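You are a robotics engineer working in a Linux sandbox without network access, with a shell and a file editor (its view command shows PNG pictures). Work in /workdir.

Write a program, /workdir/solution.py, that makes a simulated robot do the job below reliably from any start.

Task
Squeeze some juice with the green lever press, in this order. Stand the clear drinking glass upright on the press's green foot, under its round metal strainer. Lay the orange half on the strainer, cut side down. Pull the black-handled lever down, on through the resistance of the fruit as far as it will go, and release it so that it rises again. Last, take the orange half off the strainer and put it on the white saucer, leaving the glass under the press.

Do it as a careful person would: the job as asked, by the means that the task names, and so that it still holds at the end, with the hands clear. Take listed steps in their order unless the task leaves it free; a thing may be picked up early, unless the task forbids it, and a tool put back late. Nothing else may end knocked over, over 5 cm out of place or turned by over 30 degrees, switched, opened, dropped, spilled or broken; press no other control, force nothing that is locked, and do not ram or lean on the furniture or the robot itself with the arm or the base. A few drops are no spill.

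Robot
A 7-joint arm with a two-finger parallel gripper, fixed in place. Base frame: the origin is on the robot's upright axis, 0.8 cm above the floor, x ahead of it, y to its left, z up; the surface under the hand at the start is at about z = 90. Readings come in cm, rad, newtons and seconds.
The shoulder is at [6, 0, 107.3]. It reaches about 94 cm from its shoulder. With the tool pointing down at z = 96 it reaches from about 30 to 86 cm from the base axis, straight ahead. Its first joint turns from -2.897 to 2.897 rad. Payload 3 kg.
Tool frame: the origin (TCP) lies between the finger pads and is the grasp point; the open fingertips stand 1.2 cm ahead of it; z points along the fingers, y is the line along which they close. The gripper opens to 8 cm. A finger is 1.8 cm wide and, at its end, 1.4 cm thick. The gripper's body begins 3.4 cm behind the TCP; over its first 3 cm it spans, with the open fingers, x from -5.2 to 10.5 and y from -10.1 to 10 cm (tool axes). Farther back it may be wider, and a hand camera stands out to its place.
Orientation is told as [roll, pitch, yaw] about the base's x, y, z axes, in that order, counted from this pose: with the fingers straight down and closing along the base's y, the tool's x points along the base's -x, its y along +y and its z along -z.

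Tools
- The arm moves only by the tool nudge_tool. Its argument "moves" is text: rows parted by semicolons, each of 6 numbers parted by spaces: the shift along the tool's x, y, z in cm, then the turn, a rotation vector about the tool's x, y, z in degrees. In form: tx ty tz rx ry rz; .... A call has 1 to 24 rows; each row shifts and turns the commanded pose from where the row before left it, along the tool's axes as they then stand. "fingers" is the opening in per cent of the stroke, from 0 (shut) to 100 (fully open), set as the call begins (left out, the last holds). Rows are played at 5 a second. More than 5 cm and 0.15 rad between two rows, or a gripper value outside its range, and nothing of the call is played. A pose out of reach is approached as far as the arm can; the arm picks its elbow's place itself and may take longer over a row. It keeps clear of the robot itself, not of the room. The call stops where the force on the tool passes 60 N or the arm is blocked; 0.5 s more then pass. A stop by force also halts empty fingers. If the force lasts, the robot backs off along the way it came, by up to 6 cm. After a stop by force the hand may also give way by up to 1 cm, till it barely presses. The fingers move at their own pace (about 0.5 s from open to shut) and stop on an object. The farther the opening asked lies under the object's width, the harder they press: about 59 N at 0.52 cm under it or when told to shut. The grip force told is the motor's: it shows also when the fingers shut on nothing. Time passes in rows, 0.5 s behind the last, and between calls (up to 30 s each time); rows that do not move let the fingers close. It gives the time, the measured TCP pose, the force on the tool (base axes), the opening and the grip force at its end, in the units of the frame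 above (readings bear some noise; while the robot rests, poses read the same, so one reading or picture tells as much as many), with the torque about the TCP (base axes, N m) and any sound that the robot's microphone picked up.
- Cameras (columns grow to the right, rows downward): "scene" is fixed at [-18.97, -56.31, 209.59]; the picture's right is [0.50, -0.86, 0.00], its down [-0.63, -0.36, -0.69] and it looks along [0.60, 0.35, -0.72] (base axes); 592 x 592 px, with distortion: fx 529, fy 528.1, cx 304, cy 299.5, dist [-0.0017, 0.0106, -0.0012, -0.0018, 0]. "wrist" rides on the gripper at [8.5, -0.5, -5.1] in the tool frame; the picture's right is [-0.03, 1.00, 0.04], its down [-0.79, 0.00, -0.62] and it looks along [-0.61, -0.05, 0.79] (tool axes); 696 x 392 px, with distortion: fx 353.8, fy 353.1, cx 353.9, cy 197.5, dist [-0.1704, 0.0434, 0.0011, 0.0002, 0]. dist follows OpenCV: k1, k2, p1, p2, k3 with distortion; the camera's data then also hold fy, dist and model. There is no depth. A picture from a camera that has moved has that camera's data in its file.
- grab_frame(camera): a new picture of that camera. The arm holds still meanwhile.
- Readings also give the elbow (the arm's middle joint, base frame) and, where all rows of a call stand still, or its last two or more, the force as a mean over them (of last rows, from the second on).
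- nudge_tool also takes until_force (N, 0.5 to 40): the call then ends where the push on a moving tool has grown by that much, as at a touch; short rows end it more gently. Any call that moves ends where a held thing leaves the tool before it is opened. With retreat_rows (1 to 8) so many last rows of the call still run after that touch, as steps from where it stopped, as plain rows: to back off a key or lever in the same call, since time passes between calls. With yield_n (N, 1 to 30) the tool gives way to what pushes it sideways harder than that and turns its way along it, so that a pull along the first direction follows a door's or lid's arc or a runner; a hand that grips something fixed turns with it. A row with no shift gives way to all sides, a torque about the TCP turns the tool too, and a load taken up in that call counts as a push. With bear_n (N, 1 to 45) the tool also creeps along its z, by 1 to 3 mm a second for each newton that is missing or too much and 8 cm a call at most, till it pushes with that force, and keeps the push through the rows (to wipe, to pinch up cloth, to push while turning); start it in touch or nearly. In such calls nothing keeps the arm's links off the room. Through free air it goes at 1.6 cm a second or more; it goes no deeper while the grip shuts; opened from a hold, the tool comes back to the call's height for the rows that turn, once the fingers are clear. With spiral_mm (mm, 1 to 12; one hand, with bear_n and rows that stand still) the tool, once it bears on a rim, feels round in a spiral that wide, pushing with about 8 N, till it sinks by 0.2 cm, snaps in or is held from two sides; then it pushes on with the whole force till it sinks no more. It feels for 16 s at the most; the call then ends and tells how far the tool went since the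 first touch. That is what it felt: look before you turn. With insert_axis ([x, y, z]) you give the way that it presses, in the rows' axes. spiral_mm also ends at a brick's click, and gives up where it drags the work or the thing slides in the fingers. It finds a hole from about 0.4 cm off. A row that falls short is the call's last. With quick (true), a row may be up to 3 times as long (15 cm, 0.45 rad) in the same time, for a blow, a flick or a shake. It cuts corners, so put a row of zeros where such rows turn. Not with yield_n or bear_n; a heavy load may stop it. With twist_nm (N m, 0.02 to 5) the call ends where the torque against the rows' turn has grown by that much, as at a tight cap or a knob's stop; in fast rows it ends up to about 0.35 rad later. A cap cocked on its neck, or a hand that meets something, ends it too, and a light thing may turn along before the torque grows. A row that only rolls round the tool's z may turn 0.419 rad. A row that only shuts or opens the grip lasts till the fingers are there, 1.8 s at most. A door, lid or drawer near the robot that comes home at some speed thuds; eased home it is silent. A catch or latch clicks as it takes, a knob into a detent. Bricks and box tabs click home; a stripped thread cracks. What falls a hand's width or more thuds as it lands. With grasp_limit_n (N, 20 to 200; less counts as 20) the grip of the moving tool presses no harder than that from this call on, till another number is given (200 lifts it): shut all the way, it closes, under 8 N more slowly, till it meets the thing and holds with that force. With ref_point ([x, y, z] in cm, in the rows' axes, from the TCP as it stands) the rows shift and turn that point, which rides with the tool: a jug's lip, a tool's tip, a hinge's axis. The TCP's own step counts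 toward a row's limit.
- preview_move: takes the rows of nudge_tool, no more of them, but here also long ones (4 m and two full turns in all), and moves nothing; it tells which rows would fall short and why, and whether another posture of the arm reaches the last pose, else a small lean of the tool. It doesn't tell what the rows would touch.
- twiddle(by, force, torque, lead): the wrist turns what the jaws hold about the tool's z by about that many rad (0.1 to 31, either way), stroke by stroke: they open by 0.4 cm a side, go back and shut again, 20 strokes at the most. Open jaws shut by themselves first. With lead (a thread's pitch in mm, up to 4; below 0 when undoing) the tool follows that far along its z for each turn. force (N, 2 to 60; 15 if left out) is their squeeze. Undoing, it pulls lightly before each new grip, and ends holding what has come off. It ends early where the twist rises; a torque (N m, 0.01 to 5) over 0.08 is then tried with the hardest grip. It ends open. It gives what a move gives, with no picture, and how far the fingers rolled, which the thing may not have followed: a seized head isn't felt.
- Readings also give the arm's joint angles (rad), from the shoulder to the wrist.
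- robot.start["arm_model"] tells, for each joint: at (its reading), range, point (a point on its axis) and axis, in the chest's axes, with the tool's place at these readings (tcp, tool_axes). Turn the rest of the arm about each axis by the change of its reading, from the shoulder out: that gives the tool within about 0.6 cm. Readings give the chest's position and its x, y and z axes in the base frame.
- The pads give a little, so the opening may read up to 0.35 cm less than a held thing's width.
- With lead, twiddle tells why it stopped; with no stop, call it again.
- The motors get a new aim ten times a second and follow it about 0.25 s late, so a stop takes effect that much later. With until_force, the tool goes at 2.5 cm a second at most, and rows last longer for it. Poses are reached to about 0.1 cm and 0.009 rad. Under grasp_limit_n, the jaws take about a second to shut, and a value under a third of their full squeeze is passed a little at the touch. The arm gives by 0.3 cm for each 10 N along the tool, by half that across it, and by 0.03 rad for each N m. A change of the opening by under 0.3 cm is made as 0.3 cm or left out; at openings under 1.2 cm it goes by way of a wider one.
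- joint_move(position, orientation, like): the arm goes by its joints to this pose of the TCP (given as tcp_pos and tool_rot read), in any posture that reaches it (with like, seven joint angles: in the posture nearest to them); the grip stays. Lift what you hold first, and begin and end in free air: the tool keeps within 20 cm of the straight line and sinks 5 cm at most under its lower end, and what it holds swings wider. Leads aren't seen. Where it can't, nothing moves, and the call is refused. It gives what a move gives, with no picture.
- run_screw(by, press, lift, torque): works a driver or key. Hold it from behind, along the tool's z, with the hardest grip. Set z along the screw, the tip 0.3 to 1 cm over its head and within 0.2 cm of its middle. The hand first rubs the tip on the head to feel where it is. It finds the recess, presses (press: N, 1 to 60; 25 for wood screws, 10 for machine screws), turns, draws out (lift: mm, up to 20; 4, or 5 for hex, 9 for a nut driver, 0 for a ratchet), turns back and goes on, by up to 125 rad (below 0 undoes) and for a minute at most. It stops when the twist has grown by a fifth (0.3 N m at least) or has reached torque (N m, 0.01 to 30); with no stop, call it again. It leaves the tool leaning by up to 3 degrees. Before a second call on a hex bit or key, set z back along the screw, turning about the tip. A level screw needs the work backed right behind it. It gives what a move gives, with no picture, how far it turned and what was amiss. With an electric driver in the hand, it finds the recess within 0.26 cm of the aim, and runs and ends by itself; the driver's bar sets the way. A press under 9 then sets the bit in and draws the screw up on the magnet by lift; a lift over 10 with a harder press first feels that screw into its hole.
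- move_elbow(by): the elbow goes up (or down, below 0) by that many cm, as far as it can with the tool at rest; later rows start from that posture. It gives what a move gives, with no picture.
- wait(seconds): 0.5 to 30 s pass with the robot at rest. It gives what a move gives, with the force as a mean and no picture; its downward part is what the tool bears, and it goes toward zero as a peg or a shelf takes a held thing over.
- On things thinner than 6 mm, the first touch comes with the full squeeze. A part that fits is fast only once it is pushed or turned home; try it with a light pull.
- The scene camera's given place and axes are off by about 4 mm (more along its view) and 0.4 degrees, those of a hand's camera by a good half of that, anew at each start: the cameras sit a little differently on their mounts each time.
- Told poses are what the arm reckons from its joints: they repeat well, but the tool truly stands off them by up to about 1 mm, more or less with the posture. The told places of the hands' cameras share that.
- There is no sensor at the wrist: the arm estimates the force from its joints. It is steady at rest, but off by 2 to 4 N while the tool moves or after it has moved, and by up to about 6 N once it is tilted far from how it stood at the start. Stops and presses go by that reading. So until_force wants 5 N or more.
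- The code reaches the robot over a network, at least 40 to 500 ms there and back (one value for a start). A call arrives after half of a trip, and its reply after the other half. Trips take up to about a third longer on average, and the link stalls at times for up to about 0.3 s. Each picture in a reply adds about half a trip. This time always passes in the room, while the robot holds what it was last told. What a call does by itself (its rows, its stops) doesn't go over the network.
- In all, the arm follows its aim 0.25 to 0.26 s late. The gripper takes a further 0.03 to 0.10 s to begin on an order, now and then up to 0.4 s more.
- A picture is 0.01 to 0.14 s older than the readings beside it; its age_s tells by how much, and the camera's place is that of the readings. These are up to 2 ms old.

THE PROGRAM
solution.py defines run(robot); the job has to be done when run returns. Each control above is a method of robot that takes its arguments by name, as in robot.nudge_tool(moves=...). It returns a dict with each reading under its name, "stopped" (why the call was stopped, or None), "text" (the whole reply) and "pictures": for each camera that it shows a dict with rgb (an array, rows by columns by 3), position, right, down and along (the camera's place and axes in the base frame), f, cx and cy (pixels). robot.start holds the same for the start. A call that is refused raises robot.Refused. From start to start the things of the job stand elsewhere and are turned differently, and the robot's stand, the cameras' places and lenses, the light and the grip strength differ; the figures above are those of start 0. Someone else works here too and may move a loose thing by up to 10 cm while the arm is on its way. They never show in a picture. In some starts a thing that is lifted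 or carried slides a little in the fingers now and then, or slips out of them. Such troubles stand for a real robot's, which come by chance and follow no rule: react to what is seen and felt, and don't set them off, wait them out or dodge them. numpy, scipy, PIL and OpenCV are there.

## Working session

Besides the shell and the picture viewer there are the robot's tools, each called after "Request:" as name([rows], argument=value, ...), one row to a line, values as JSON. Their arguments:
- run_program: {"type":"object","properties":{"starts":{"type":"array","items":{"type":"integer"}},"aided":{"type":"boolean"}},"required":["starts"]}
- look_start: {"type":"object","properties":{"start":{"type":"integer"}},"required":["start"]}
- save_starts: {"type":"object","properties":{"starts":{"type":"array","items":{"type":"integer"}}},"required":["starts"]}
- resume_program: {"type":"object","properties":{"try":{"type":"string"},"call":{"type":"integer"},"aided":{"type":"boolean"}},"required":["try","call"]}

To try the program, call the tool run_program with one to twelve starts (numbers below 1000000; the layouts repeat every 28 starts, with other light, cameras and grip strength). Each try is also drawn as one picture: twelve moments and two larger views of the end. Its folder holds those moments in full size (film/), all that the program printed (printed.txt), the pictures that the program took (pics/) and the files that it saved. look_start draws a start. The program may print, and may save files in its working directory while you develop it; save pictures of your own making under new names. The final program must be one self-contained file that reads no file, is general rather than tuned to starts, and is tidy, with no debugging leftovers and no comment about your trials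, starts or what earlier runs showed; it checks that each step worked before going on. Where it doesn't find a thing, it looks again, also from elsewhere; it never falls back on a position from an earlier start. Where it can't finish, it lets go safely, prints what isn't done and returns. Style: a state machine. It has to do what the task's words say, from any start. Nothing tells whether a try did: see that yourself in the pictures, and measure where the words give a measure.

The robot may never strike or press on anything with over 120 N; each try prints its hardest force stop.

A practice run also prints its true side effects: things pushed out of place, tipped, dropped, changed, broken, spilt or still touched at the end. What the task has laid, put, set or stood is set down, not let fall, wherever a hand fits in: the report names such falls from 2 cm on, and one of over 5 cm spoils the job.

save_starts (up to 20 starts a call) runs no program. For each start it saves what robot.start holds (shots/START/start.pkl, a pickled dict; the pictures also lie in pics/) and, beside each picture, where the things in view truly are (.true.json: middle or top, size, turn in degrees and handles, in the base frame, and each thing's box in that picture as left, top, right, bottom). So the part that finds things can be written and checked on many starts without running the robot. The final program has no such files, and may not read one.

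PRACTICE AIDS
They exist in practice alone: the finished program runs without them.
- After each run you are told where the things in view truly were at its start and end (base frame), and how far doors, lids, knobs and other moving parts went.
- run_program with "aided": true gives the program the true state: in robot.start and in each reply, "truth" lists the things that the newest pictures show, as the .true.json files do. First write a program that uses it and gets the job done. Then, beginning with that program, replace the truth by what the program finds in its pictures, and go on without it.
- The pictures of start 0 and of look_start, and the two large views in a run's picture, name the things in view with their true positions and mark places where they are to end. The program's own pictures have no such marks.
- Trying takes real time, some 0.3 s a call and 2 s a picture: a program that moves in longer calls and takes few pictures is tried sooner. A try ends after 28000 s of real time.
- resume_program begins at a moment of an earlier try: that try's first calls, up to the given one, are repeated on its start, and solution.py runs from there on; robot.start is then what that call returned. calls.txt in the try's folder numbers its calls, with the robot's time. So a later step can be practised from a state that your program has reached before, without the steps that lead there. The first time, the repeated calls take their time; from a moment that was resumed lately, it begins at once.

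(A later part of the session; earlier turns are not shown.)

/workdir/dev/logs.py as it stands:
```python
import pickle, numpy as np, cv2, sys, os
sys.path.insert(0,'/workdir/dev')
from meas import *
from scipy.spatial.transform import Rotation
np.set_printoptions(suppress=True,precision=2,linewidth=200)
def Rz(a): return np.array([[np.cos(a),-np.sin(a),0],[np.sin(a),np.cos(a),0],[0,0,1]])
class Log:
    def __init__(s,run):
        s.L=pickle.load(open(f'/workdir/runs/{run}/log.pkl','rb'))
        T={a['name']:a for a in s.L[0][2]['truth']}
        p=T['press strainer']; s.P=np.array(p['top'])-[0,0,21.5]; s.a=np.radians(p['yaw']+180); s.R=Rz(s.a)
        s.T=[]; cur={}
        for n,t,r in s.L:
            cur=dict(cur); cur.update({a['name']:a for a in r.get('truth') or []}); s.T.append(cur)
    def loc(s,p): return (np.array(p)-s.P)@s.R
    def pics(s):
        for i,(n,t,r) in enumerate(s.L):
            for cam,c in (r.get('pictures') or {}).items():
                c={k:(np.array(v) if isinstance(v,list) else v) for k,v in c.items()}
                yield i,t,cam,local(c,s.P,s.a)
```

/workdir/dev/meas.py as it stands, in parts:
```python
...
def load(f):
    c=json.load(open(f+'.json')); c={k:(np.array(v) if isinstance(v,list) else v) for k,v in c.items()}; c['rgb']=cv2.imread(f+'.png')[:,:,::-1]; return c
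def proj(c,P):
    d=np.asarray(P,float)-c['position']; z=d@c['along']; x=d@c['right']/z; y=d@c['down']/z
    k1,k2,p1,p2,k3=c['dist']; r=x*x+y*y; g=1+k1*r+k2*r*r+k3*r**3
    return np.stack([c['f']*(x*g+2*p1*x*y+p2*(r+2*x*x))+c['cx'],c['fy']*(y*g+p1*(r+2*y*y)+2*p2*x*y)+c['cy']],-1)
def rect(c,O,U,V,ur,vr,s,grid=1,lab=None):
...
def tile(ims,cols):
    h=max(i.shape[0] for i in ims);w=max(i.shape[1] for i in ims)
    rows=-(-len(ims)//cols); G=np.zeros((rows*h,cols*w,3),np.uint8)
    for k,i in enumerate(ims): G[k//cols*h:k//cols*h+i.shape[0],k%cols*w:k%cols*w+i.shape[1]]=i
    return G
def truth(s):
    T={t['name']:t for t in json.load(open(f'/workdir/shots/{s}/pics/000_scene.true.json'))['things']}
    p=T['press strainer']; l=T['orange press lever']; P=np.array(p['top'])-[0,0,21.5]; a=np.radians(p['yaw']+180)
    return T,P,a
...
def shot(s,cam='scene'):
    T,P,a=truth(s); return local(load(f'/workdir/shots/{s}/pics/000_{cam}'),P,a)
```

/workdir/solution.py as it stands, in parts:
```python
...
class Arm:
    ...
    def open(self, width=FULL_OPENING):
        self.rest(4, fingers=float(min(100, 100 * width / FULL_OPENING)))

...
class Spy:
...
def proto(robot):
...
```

View /workdir/v/a.png

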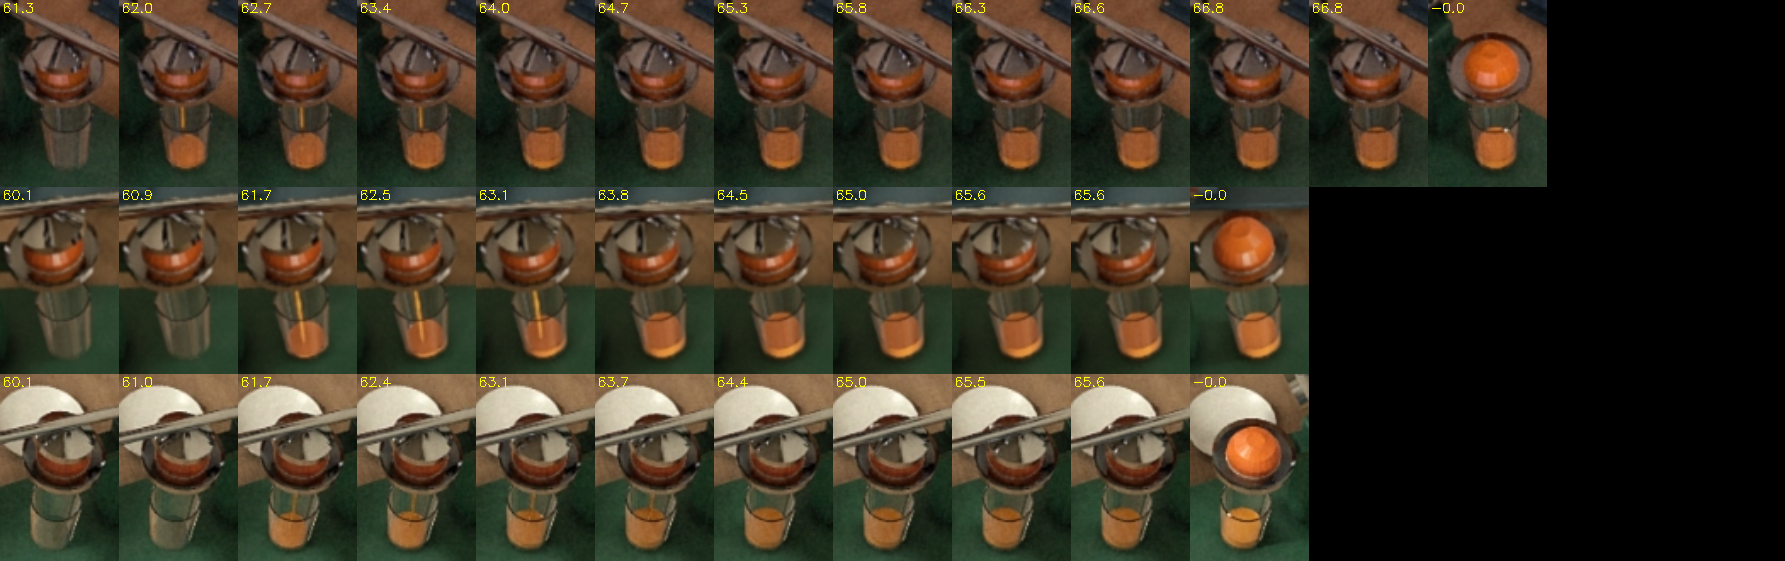

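```bash
cd /workdir && tail -5 runs/010_start10/calls.txt | cut -c1-420; cat > /tmp/a.py <<'EOF'
import sys,glob; sys.path.insert(0,'/workdir/dev')
from logs import *
g=Log('010_start10')
for n,t,r in g.L[-6:]:
    if 'tcp_pos' in r: print(n,t,g.loc(r['tcp_pos']),r['joint angles'])
print(g.L[0][2]['arm_model']['range'])
for run in ('010_start2','010_start6','010_start11'):
    g=Log(run); print(run)
    for n,t,r in g.L:
        if n=='joint_move' and t in('loaded','released'): print(n,t,r['time_s'],g.loc(r['tcp_pos']),r['joint angles'])
print(r['text'])
EOF
python3 /tmp/a.py
```

```text
63 98.4 s grab_frame
64 100.0 s nudge_tool
65 100.3 s grab_frame
66 102.5 s joint_move
67 104.4 s joint_move
nudge_tool take orange [-3.48 -0.01 28.55] [1.585, -0.826, -1.07, 2.112, -0.983, 1.23, 0.789]
nudge_tool loaded [-11.95  -0.01  30.56] [1.403, -0.965, -0.817, 2.293, -0.946, 1.344, 0.853]
joint_move loaded [-11.74  -1.72  57.22] [1.433, -0.946, -0.707, 1.777, -0.457, 1.234, 1.098]
joint_move loaded [-17.55 -17.06  78.11] [1.714, -1.096, -0.602, 1.23, -0.232, 1.258, 1.506]
[[-2.86234, 2.86234], [-1.72788, 1.72788], [-2.86234, 2.86234], [0.10472, 3.03687], [-2.86234, 2.86234], [-0.57596, 3.12414], [-3.64774, 2.07694]]
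010_start2
joint_move loaded 89.2 [-5.95 -5.87 38.11] [2.039, -0.841, -1.073, 1.909, -0.073, 1.377, -0.757]
joint_move loaded 90.7 [-2.44 -5.91 47.79] [2.398, -0.908, -1.267, 1.504, 0.234, 1.576, -1.126]
joint_move loaded 92.2 [-1.58 -7.14 59.06] [2.684, -0.899, -1.421, 1.108, 0.611, 1.738, -1.56]
joint_move released 177.2 [ -6.6  -15.2   63.07] [2.335, -0.817, -1.312, 1.204, 0.628, 1.625, -1.443]
joint_move released 178.5 [-13.14 -20.86  67.15] [2.04, -0.901, -1.04, 1.328, 0.417, 1.424, -1.229]
joint_move released 180.1 [-9.87 -9.41 53.6 ] [1.632, -0.752, -0.785, 1.831, 0.195, 1.243, -0.944]
joint_move released 181.7 [-10.52  -5.97  30.51] [1.248, -0.641, -0.518, 2.351, -0.068, 1.038, -0.634]
010_start6
joint_move loaded 91.0 [-10.72  12.37  52.37] [1.82, -0.628, -0.686, 1.768, -0.195, 1.316, 1.389]
joint_move loaded 92.7 [-13.96   6.4   69.32] [2.168, -0.759, -0.916, 1.318, 0.278, 1.473, 1.531]
joint_move loaded 94.7 [-11.82  -7.45  75.63] [2.525, -0.759, -1.475, 0.848, 1.049, 1.749, 1.651]
joint_move loaded 96.5 [-1.57 -7.15 59.06] [2.67, -1.051, -1.321, 0.885, 0.354, 1.756, 1.691]
joint_move released 185.6 [-10.92  -5.37  65.58] [2.36, -0.883, -1.141, 1.066, 0.311, 1.735, 1.368]
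joint_move released 187.6 [-23.61  -4.93  72.92] [2.288, -1.105, -0.51, 1.271, -0.342, 1.635, 1.346]
joint_move released 189.4 [-14.2    2.42  55.79] [1.951, -0.988, -0.66, 1.813, -0.539, 1.388, 0.909]
joint_move released 191.1 [-11.96  -0.06  30.53] [1.775, -0.983, -0.84, 2.335, -0.883, 1.251, 0.572]
010_start11
joint_move loaded 82.4 [-9.85 -1.86 51.27] [-0.527, 0.682, 2.072, 1.717, -0.915, 0.89, -0.846]
joint_move loaded 84.2 [-19.65  16.37  72.98] [-0.768, 0.768, 2.58, 1.829, -1.518, 0.559, -0.866]
joint_move loaded 85.6 [-11.13  10.1   62.99] [-0.693, 0.639, 2.389, 1.869, -1.925, 0.744, -0.963]
joint_move loaded 87.0 [-6.86  5.05 56.94] [-0.604, 0.511, 2.199, 1.908, -2.325, 0.939, -1.07]
joint_move released 179.9 [-8.1   4.88 50.04] [-0.496, 0.641, 2.197, 1.927, -1.742, 1.075, -0.525]
joint_move released 181.4 [-9.46 12.14 38.99] [-0.295, 0.834, 2.152, 1.963, -1.204, 1.278, -0.023]
joint_move released 183.0 [-15.49  25.81  31.62] [-0.099, 1.018, 2.107, 1.998, -0.658, 1.48, 0.469]
joint_move released 184.6 [-12.12  -0.06  30.53] [-0.51, 0.656, 1.88, 1.913, -0.586, 1.086, -0.089]
taken
```

```bash
cd /tmp && cat > /tmp/a.py <<'EOF'
import pickle,sys
exec(open('/workdir/solution.py').read())
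np.set_printoptions(suppress=True,precision=2,linewidth=200)
L=pickle.load(open('/workdir/runs/010_start10/log.pkl','rb'))
class R:
    start=L[0][2]; Refused=KeyError; i=0
    def __getattr__(s,n):
        def f(**kw):
            s.i+=1
            if s.i>=len(L)-2: print(n,{k:np.array(v) for k,v in kw.items()})
            if s.i>=len(L): sys.exit()
            assert L[s.i][0]==n
            return L[s.i][2]
        return f
proto(Spy(R()))
EOF
python3 /tmp/a.py | tail -3
```

```text
joint_move {'position': array([ 51.36,   5.99, 148.21]), 'like': array([ 1.57, -1.04, -0.7 ,  1.76, -0.62,  1.3 ,  1.19]), 'orientation': array([ 0.84, -0.19, -0.54])}
joint_move {'position': array([ 45.54,  -9.42, 169.11]), 'like': array([ 1.74, -1.11, -0.58,  1.23, -0.28,  1.27,  1.53]), 'orientation': array([ 1.54,  0.4 , -0.42])}
joint_move {'position': array([ 41.29, -36.33, 173.55]), 'like': array([ 1.91, -1.19, -0.46,  0.7 ,  0.05,  1.23,  1.87]), 'orientation': array([2.51, 0.59, 0.47])}
```

```bash
cd /workdir && python3 - <<'EOF'
import sys; sys.path.insert(0,'/workdir/dev')
from logs import *
ims=[]
for s in (0,2,5,11,12,18):
    g=Log(f'009_start{s}'); k=0
    for i,t,cam,c in g.pics():
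        if cam=='wrist' and t in('survey','take glass'):
            k+=1
            if k in(1,2,3,5): ims.append(cv2.resize(np.ascontiguousarray(c['rgb'][:,:,::-1]),None,fx=.68,fy=.68,interpolation=cv2.INTER_AREA))
cv2.imwrite('v/a.png',tile(ims,4))
EOF
```

```text
(no output)
```

View /workdir/v/a.png

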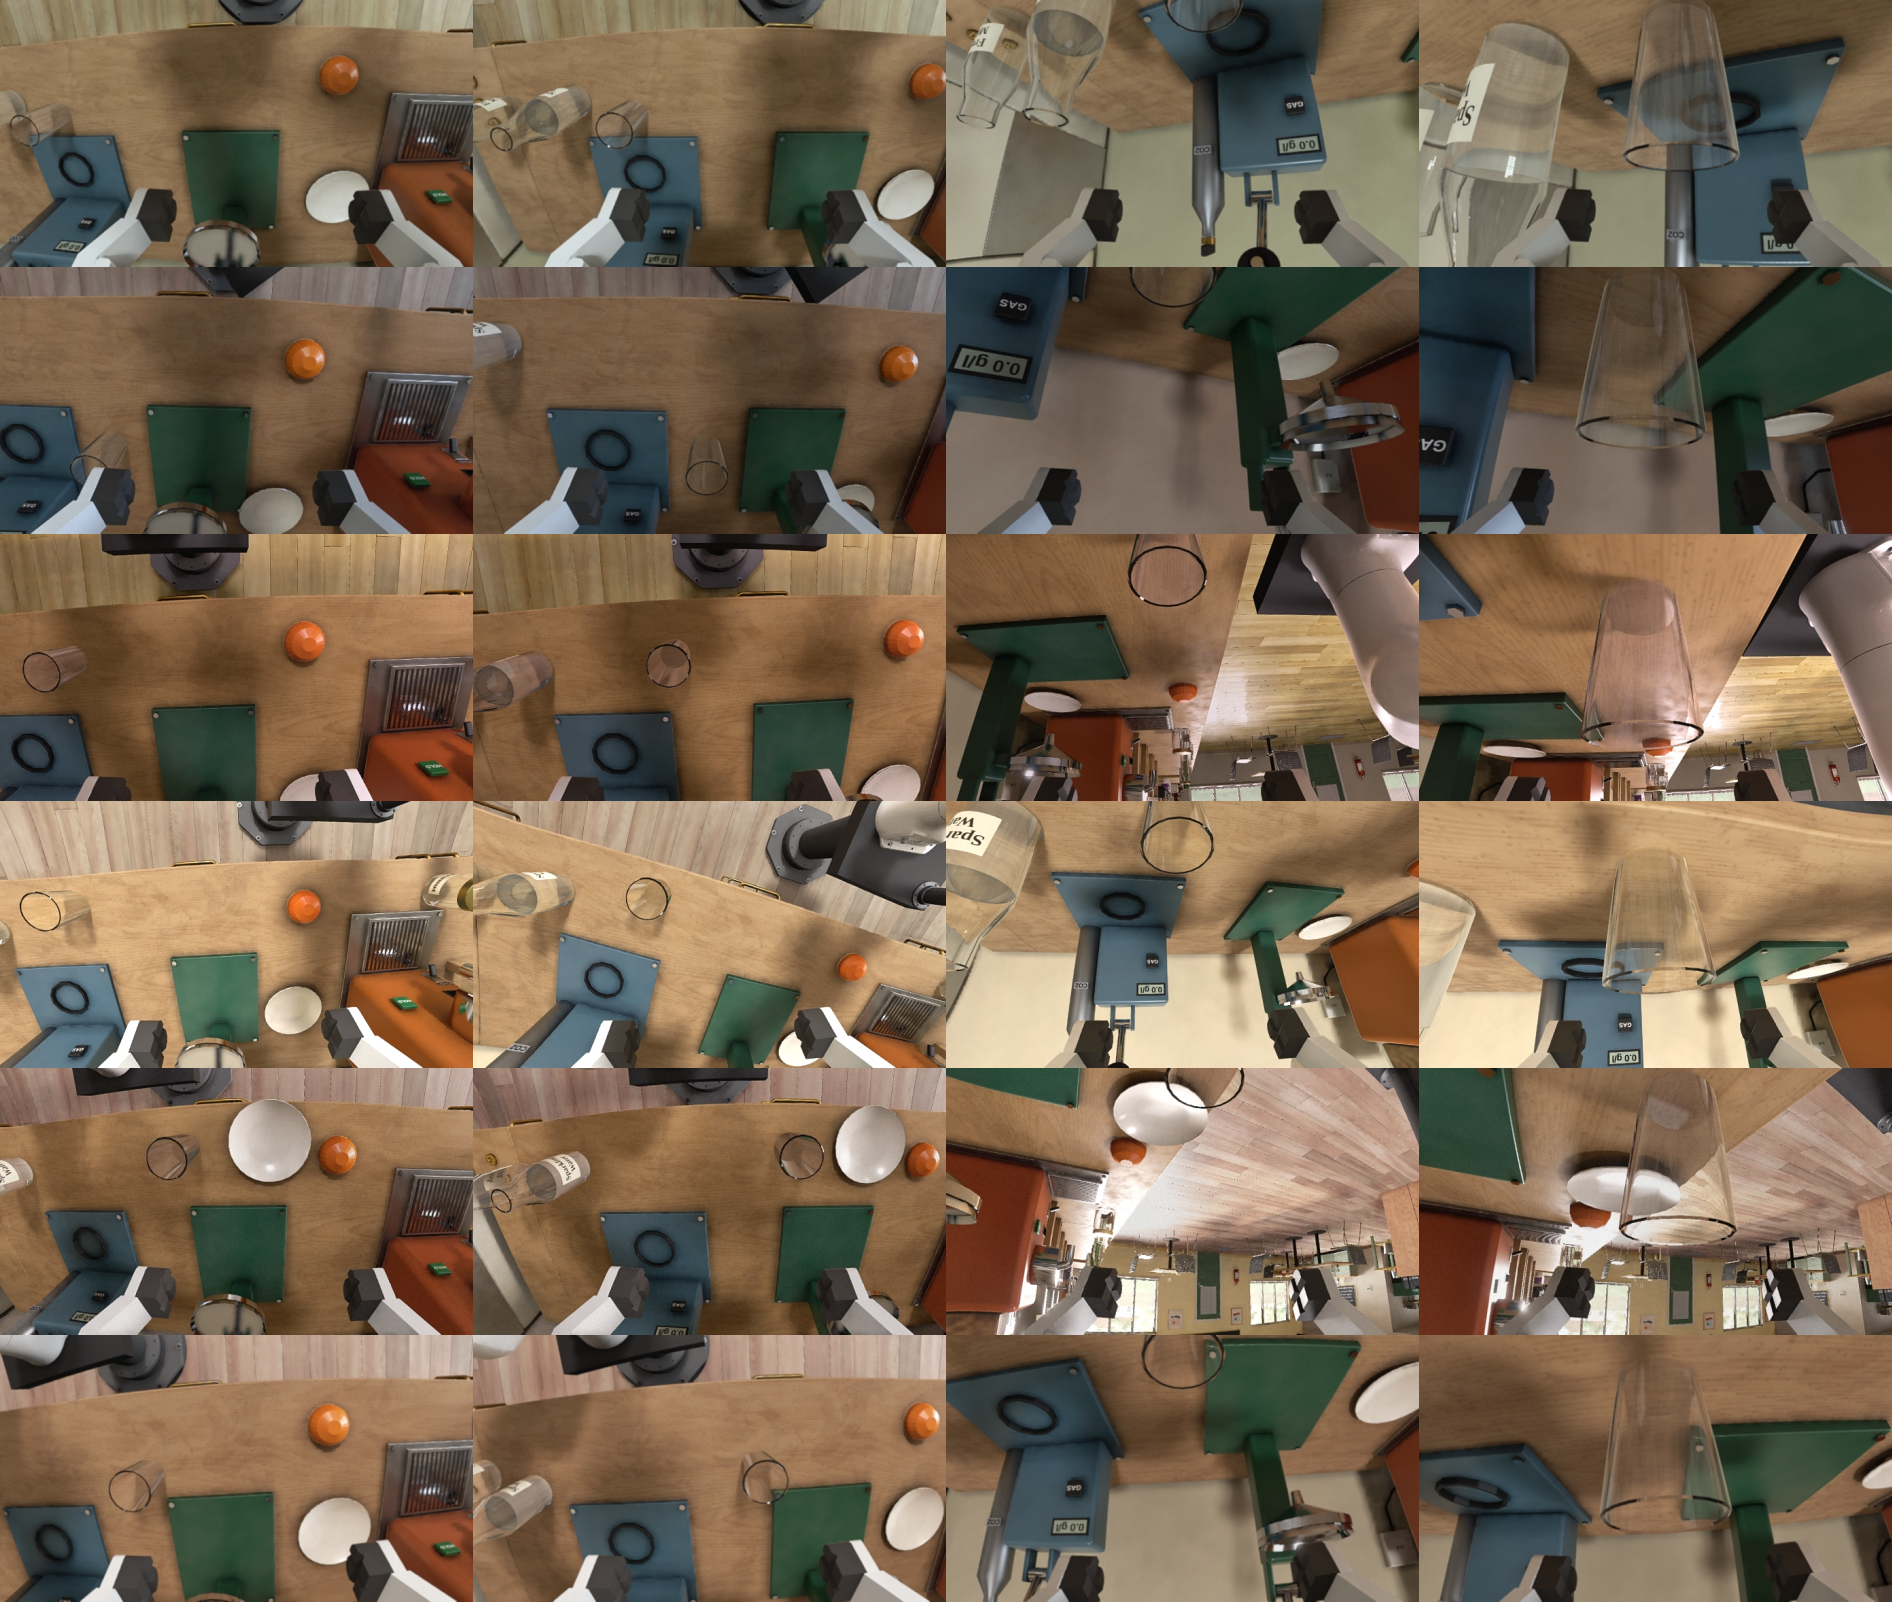

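```bash
cd /workdir && cat > dev/moves.py <<'EOF'
import sys,glob; sys.path.insert(0,'/workdir/dev')
from logs import *
def moves(g):
    out=[]
    for name in ('juice glass','orange half','saucer'):
        last=None
        for i,(n,t,r) in enumerate(g.L):
            if 'tcp_pos' not in r or name not in [a['name'] for a in r.get('truth') or []]: continue
            p=g.loc(g.T[i][name]['centre']); h=g.loc(r['tcp_pos'])
            if last is not None and np.linalg.norm(p-last[0])>0.8 and abs(p[2]-last[0][2])<0.5 and r['gripper_width']>7.8 and min(np.linalg.norm(h-p),np.linalg.norm(last[1]-last[0]))>5:
                out.append(f"   {name} {t} t {last[2]}-{r['time_s']} {last[0]}->{p} hand dist {np.linalg.norm(last[1]-last[0]):.0f}->{np.linalg.norm(h-last[0]):.0f}")
            last=(p,h,r['time_s'])
    return out
if __name__=='__main__':
    for run in sys.argv[1:]:
        print(run); print('\n'.join(moves(Log(run.split('/')[-1]))))
EOF
python3 dev/moves.py runs/008* runs/009* runs/010* | grep -v '^$'
```

```text
runs/008_start22
runs/009_start0
   juice glass staged t 34.4-36.1 [-2.26 -6.27  6.6 ]->[ 1.25 -4.19  6.6 ] hand dist 16->13
   juice glass staged t 36.1-37.5 [ 1.25 -4.19  6.6 ]->[ 3.23 -2.98  6.6 ] hand dist 15->15
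runs/009_start1
runs/009_start10
runs/009_start11
runs/009_start12
runs/009_start15
   juice glass staged t 33.1-34.7 [-3.18 -5.62  6.  ]->[ 1.18 -4.97  6.  ] hand dist 16->13
   juice glass side t 34.7-35.7 [ 1.18 -4.97  6.  ]->[ 4.34 -4.45  6.  ] hand dist 15->10
   juice glass side t 46.3-48.0 [ 4.55 -4.36  6.  ]->[ 8.2  -6.58  6.  ] hand dist 7->7
runs/009_start18
runs/009_start2
runs/009_start3
runs/009_start5
runs/009_start6
runs/009_start8
runs/010_start10
runs/010_start11
runs/010_start2
   juice glass take glass t 12.0-13.2 [ -1.52 -18.19   5.2 ]->[  3.8  -18.35   5.2 ] hand dist 15->10
   juice glass take glass t 13.2-14.9 [  3.8  -18.35   5.2 ]->[  5.72 -18.37   5.2 ] hand dist 12->25
runs/010_start6
```

```bash
cd /workdir && python3 - <<'EOF'
import sys; sys.path.insert(0,'/workdir/dev')
from logs import *
ims=[]
for s in range(40):
    c=shot(s); u=proj(c,[0,0,12]).astype(int); im=cv2.copyMakeBorder(np.ascontiguousarray(c['rgb'][:,:,::-1]),100,100,100,100,0)[u[1]:u[1]+200,u[0]:u[0]+200].copy()
    cv2.putText(im,str(s),(2,12),0,0.45,(0,255,255)); ims.append(im)
cv2.imwrite('v/a.png',tile(ims,8))
EOF
```

```text
(no output)
```

View /workdir/v/a.png

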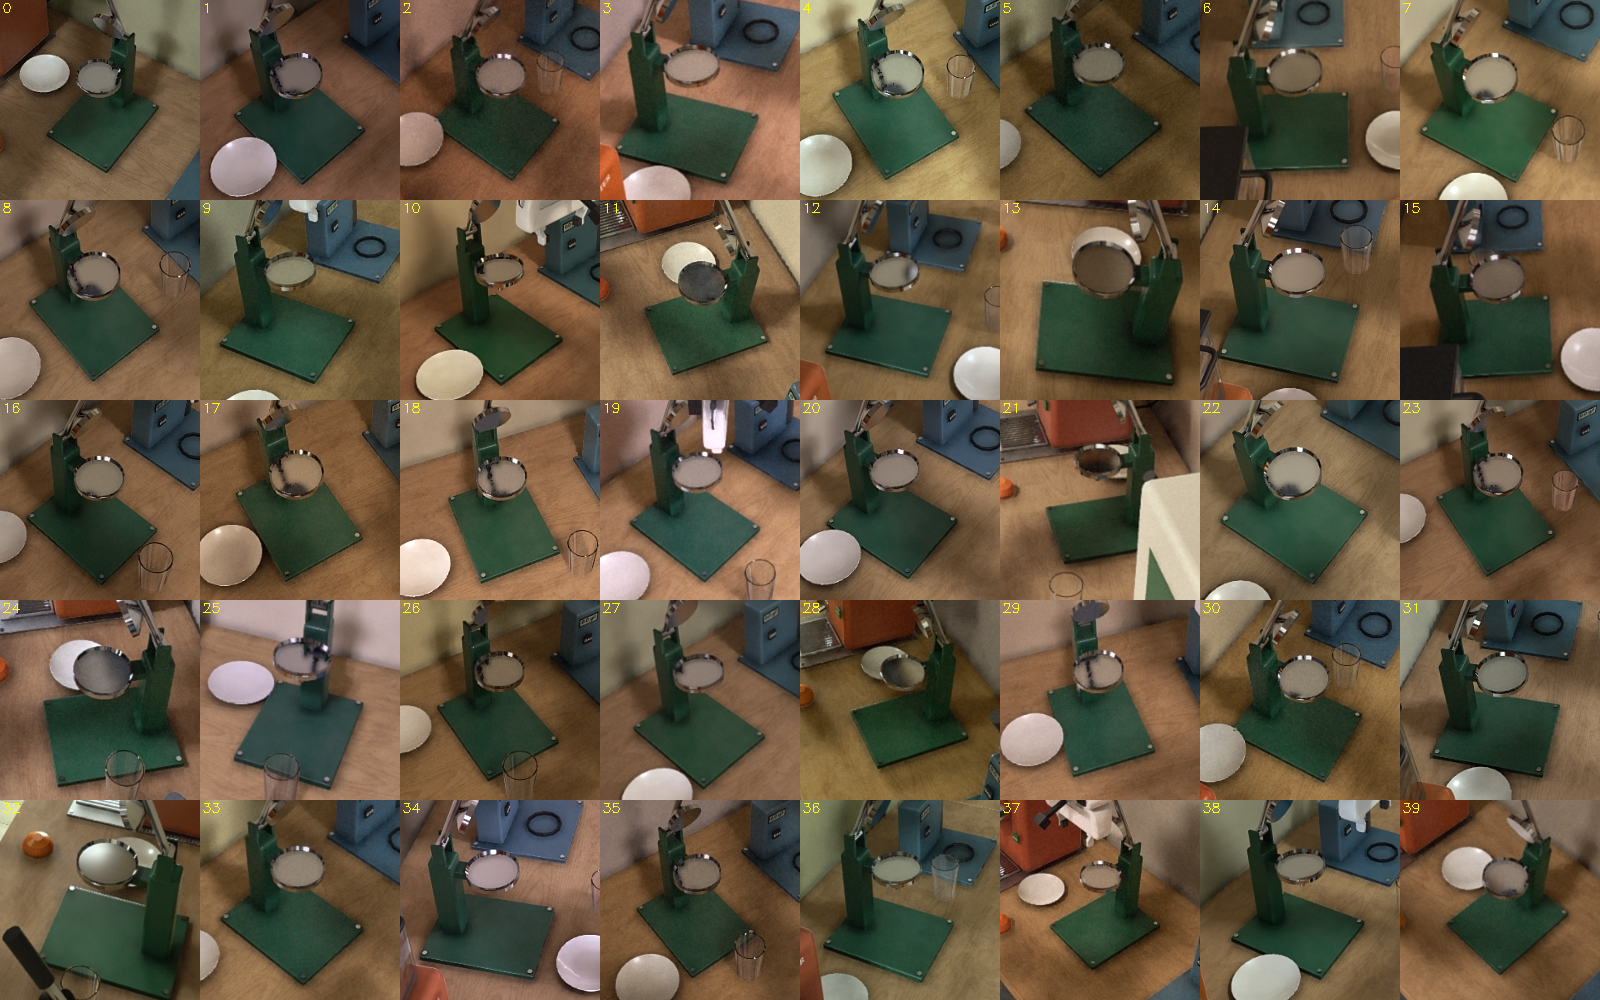

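```bash
cd /workdir && python3 - <<'EOF'
import sys; sys.path.insert(0,'/workdir/dev')
from logs import *
def samp(c,P):
    u=proj(c,np.array(P,float)).round().astype(int); ok=(u[:,0]>0)&(u[:,1]>0)&(u[:,0]<c['rgb'].shape[1])&(u[:,1]<c['rgb'].shape[0])
    return np.median(c['rgb'][u[ok,1],u[ok,0]],0) if ok.any() else np.full(3,np.nan)
R=[]
for s in range(40):
    c=shot(s); T,P,a=truth(s)
    f=samp(c,[(x,y,1.4) for x in range(-9,5,2) for y in range(-8,9,2)]); col=samp(c,[(10.5,0,z) for z in range(5,24)]); b=samp(c,[(x,y,2) for x in range(-9,5,2) for y in range(-48,-28,2)]); w=samp(c,[(x,y,0) for x in range(-29,-13,2) for y in range(-28,9,2)]); wall=samp(c,[(31,y,z) for z in range(5,30,2) for y in range(-28,9,2)])
    o=samp(c,(np.array(T['orange half']['centre'])-P)@Rz(a)+np.random.randn(30,3)) if 'orange half' in T else np.full(3,np.nan)
    sc=samp(c,(np.array(T['saucer']['centre'])-P)@Rz(a)+np.random.randn(30,3)*[3,3,0]) if 'saucer' in T else np.full(3,np.nan)
    R.append([[np.log((v[1]+4)/(v[0]+4)),np.log((v[1]+4)/(v[2]+4)),v[1]] for v in (f,col,b,w,wall,o,sc)])
R=np.array(R)
for k,n in enumerate('foot col blue wood wall orange saucer'.split()): print(n,*[np.nanpercentile(R[:,k,j],[0,10,50,90,100]) for j in range(3)])
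D=[]
for s in range(40):
    for cam in('wrist','scene'):
        c=shot(s,cam); k1,k2,_,_,k3=c['dist']; r=np.linspace(0,3,301); d=r*(1+k1*r**2+k2*r**4+k3*r**6); corner=np.hypot(*c['rgb'].shape[:2])/2/c['f']
        D.append((k1,k2,k3,r[np.argmax(d>corner)],r[np.argmax(d)],c['f']))
D=np.array(D); print(D[::2].min(0),D[::2].max(0),D[1::2].min(0),D[1::2].max(0)); print(c.keys())
g=Log('010_start6'); ims=[]
for i,t,cam,c in g.pics():
    if cam=='wrist' and t not in('','survey'): im=cv2.resize(np.ascontiguousarray(c['rgb'][:,:,::-1]),None,fx=.55,fy=.55,interpolation=cv2.INTER_AREA); cv2.putText(im,t,(2,12),0,0.45,(0,255,255)); ims.append(im)
cv2.imwrite('v/a.png',tile(ims,4))
EOF
```

```text
foot [0.26 0.31 0.44 0.54 0.59] [0.04 0.19 0.28 0.4  0.52] [46.  53.8 65.5 86.1 90. ]
col [-0.02  0.16  0.4   0.55  0.67] [0.   0.17 0.35 0.55 0.64] [ 27.   33.7  39.5  55.2 185. ]
blue [0.06 0.12 0.19 0.32 0.35] [-0.27 -0.14 -0.06  0.04  0.16] [ 48.   57.2  71.5  87.3 107.5]
wood [-0.42 -0.34 -0.27 -0.2  -0.16] [0.17 0.27 0.37 0.5  0.57] [ 68.5   82.7  103.75 125.7  153.5 ]
wall [-0.31 -0.21 -0.13 -0.01  0.03] [0.01 0.09 0.18 0.3  0.39] [ 59.   94.  114.5 167.3 194. ]
orange [-0.89 -0.72 -0.62 -0.52 -0.38] [0.49 0.6  0.89 1.21 1.59] [ 60.    69.3  101.25 130.9  141.  ]
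saucer [-0.2  -0.13 -0.09 -0.    0.01] [-0.08  0.03  0.08  0.2   0.38] [ 61.   102.35 165.5  191.05 218.5 ]
[ -0.2    0.01   0.     1.15   3.   310.1 ] [ -0.13   0.08   0.     1.46   3.   434.9 ] [ -0.02  -0.02   0.     0.52   1.87 466.  ] [  0.06   0.03   0.     0.89   3.   815.  ]
dict_keys(['position', 'right', 'down', 'along', 'f', 'cx', 'cy', 'fy', 'dist', 'model', 'age_s', 'rgb'])
```

View /workdir/v/a.png

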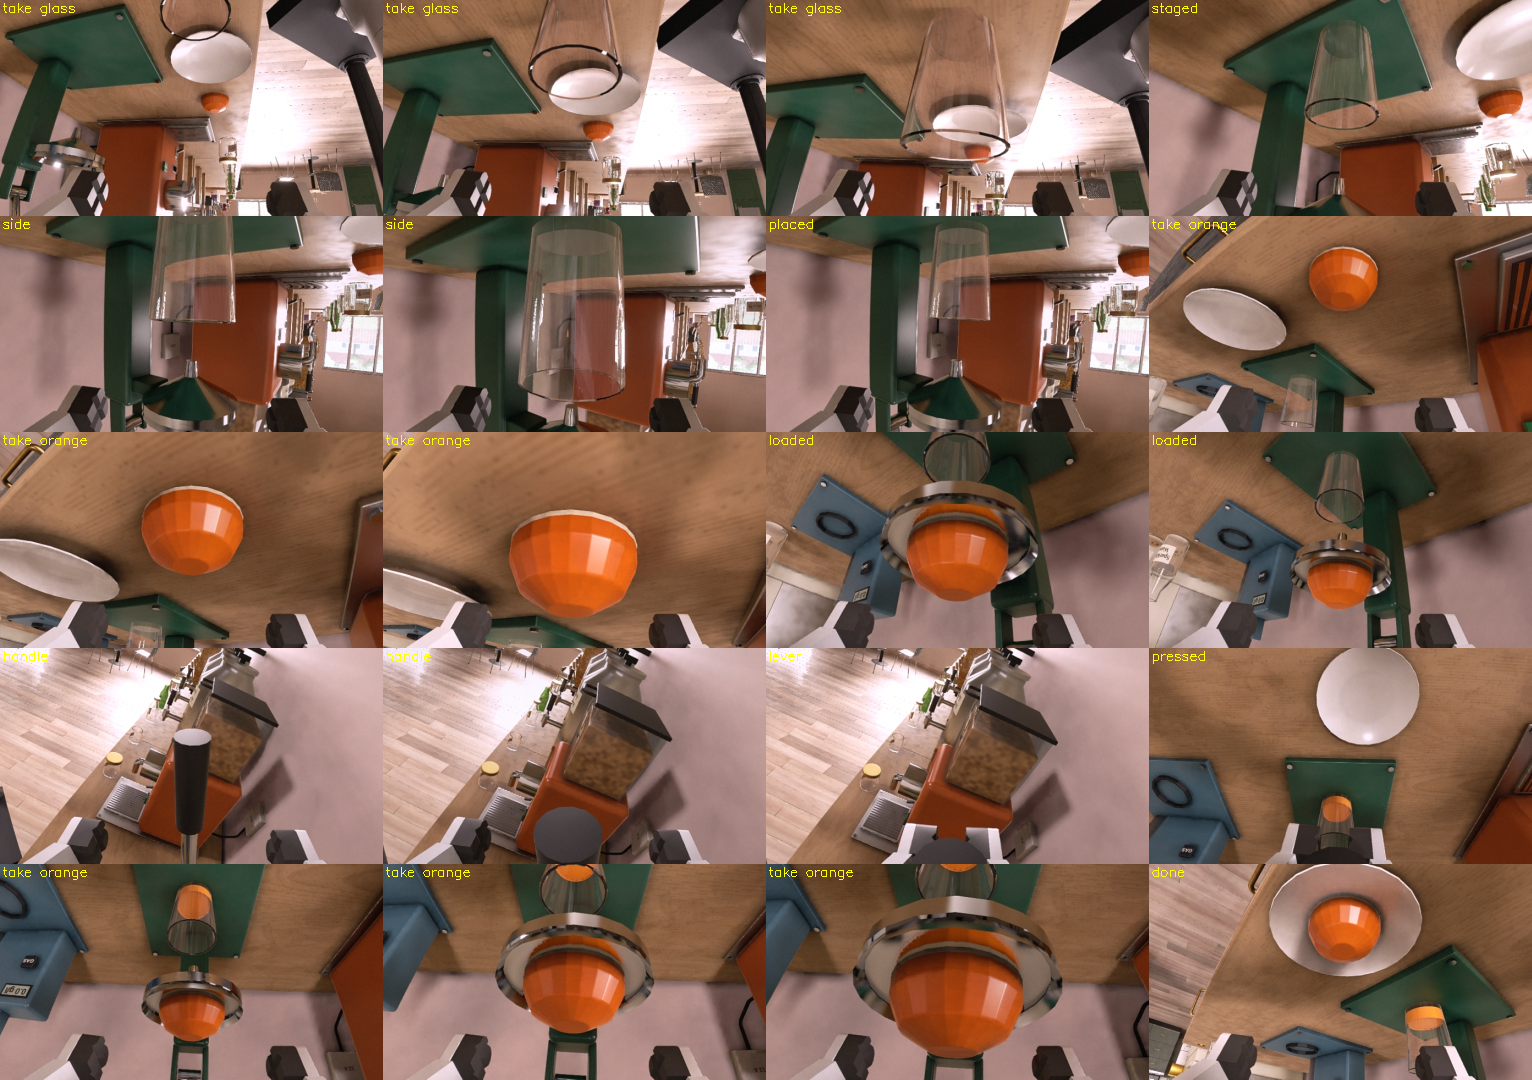

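```bash
cd /workdir && python3 - <<'EOF'
import sys; sys.path.insert(0,'/workdir/dev')
from logs import *
ims=[]
def prof(c,B,ur,vr,s):
    d=B-c['position']; d[2]=0; d/=np.linalg.norm(d); return rect(c,B,np.cross(d,[0,0,1]),[0,0,1],ur,vr,s)
for run in ('010_start6','010_start11'):
    g=Log(run); k=0
    for i,t,cam,c in g.pics():
        if cam!='wrist': continue
        if t=='side':
            k+=1
            if k==2:
                G=g.T[i]['juice glass']; B=g.loc(G['centre'])-[0,0,G['size'][2]/2]; print(G['size'],c['position']-B); ims.append(prof(c,B,(-5,5),(-1,12),35))
        if t=='done':
            B=g.loc(g.T[i]['orange half']['centre'])-[0,0,1.4]; S=g.loc(g.T[i]['saucer']['centre'])*[1,1,0]; print(g.T[i]['saucer'])
            im=cv2.resize(np.ascontiguousarray(c['rgb'][:,:,::-1]),None,fx=2,fy=2); a=np.arange(0,6.28,.1)
            for b,r,z in [(B,3.6,0),(B,3.6,.3),(B,3.35,1.4),(B,2.5,2.6),(B,1.1,3.5),(S,7.5,1.9)]:
                for u in proj(c,b+np.stack([r*np.cos(a),r*np.sin(a),z+0*a],1)): cv2.circle(im,tuple(int(round(x*2+.5)) for x in u),1,(255,255,0),-1)
            u=(proj(c,B)*2).astype(int); ims.append(im[:455,u[0]-320:u[0]+320])
cv2.imwrite('v/a.png',np.vstack([np.hstack(ims[:2]),np.hstack(ims[2:])]))
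S=[];O=[];G=[]
for s in range(40):
    T,P,a=truth(s)
    if 'saucer' in T: S.append(T['saucer']['size'])
    if 'orange half' in T: o=T['orange half']; k=np.array(o['corners']); O.append([np.linalg.norm(k[0]-k[2]),o['top_z']-P[2]])
print(np.percentile(S,[0,50,100],axis=0),np.percentile(O,[0,50,100],axis=0))
EOF
```

```text
[7.1, 6.8, 9.7] [ -7.16 -11.81   5.18]
{'name': 'saucer', 'centre': [33.8, 22.4, 90.8], 'size': [15.0, 14.3, 1.9], 'yaw': 32.0, 'tilt': 0, 'foot_top_z': [89.8, 91.8]}
[7.5, 7.1, 9.5] [ -9.33 -11.7    5.22]
{'name': 'saucer', 'centre': [13.0, 70.7, 91.8], 'size': [15.0, 14.3, 1.9], 'yaw': -83.0, 'tilt': 0, 'foot_top_z': [90.8, 92.7]}
[[15.  14.3  1.9]
 [15.  14.3  1.9]
 [15.  14.3  1.9]] [[7.21 3.5 ]
 [7.28 3.6 ]
 [7.37 3.6 ]]
```

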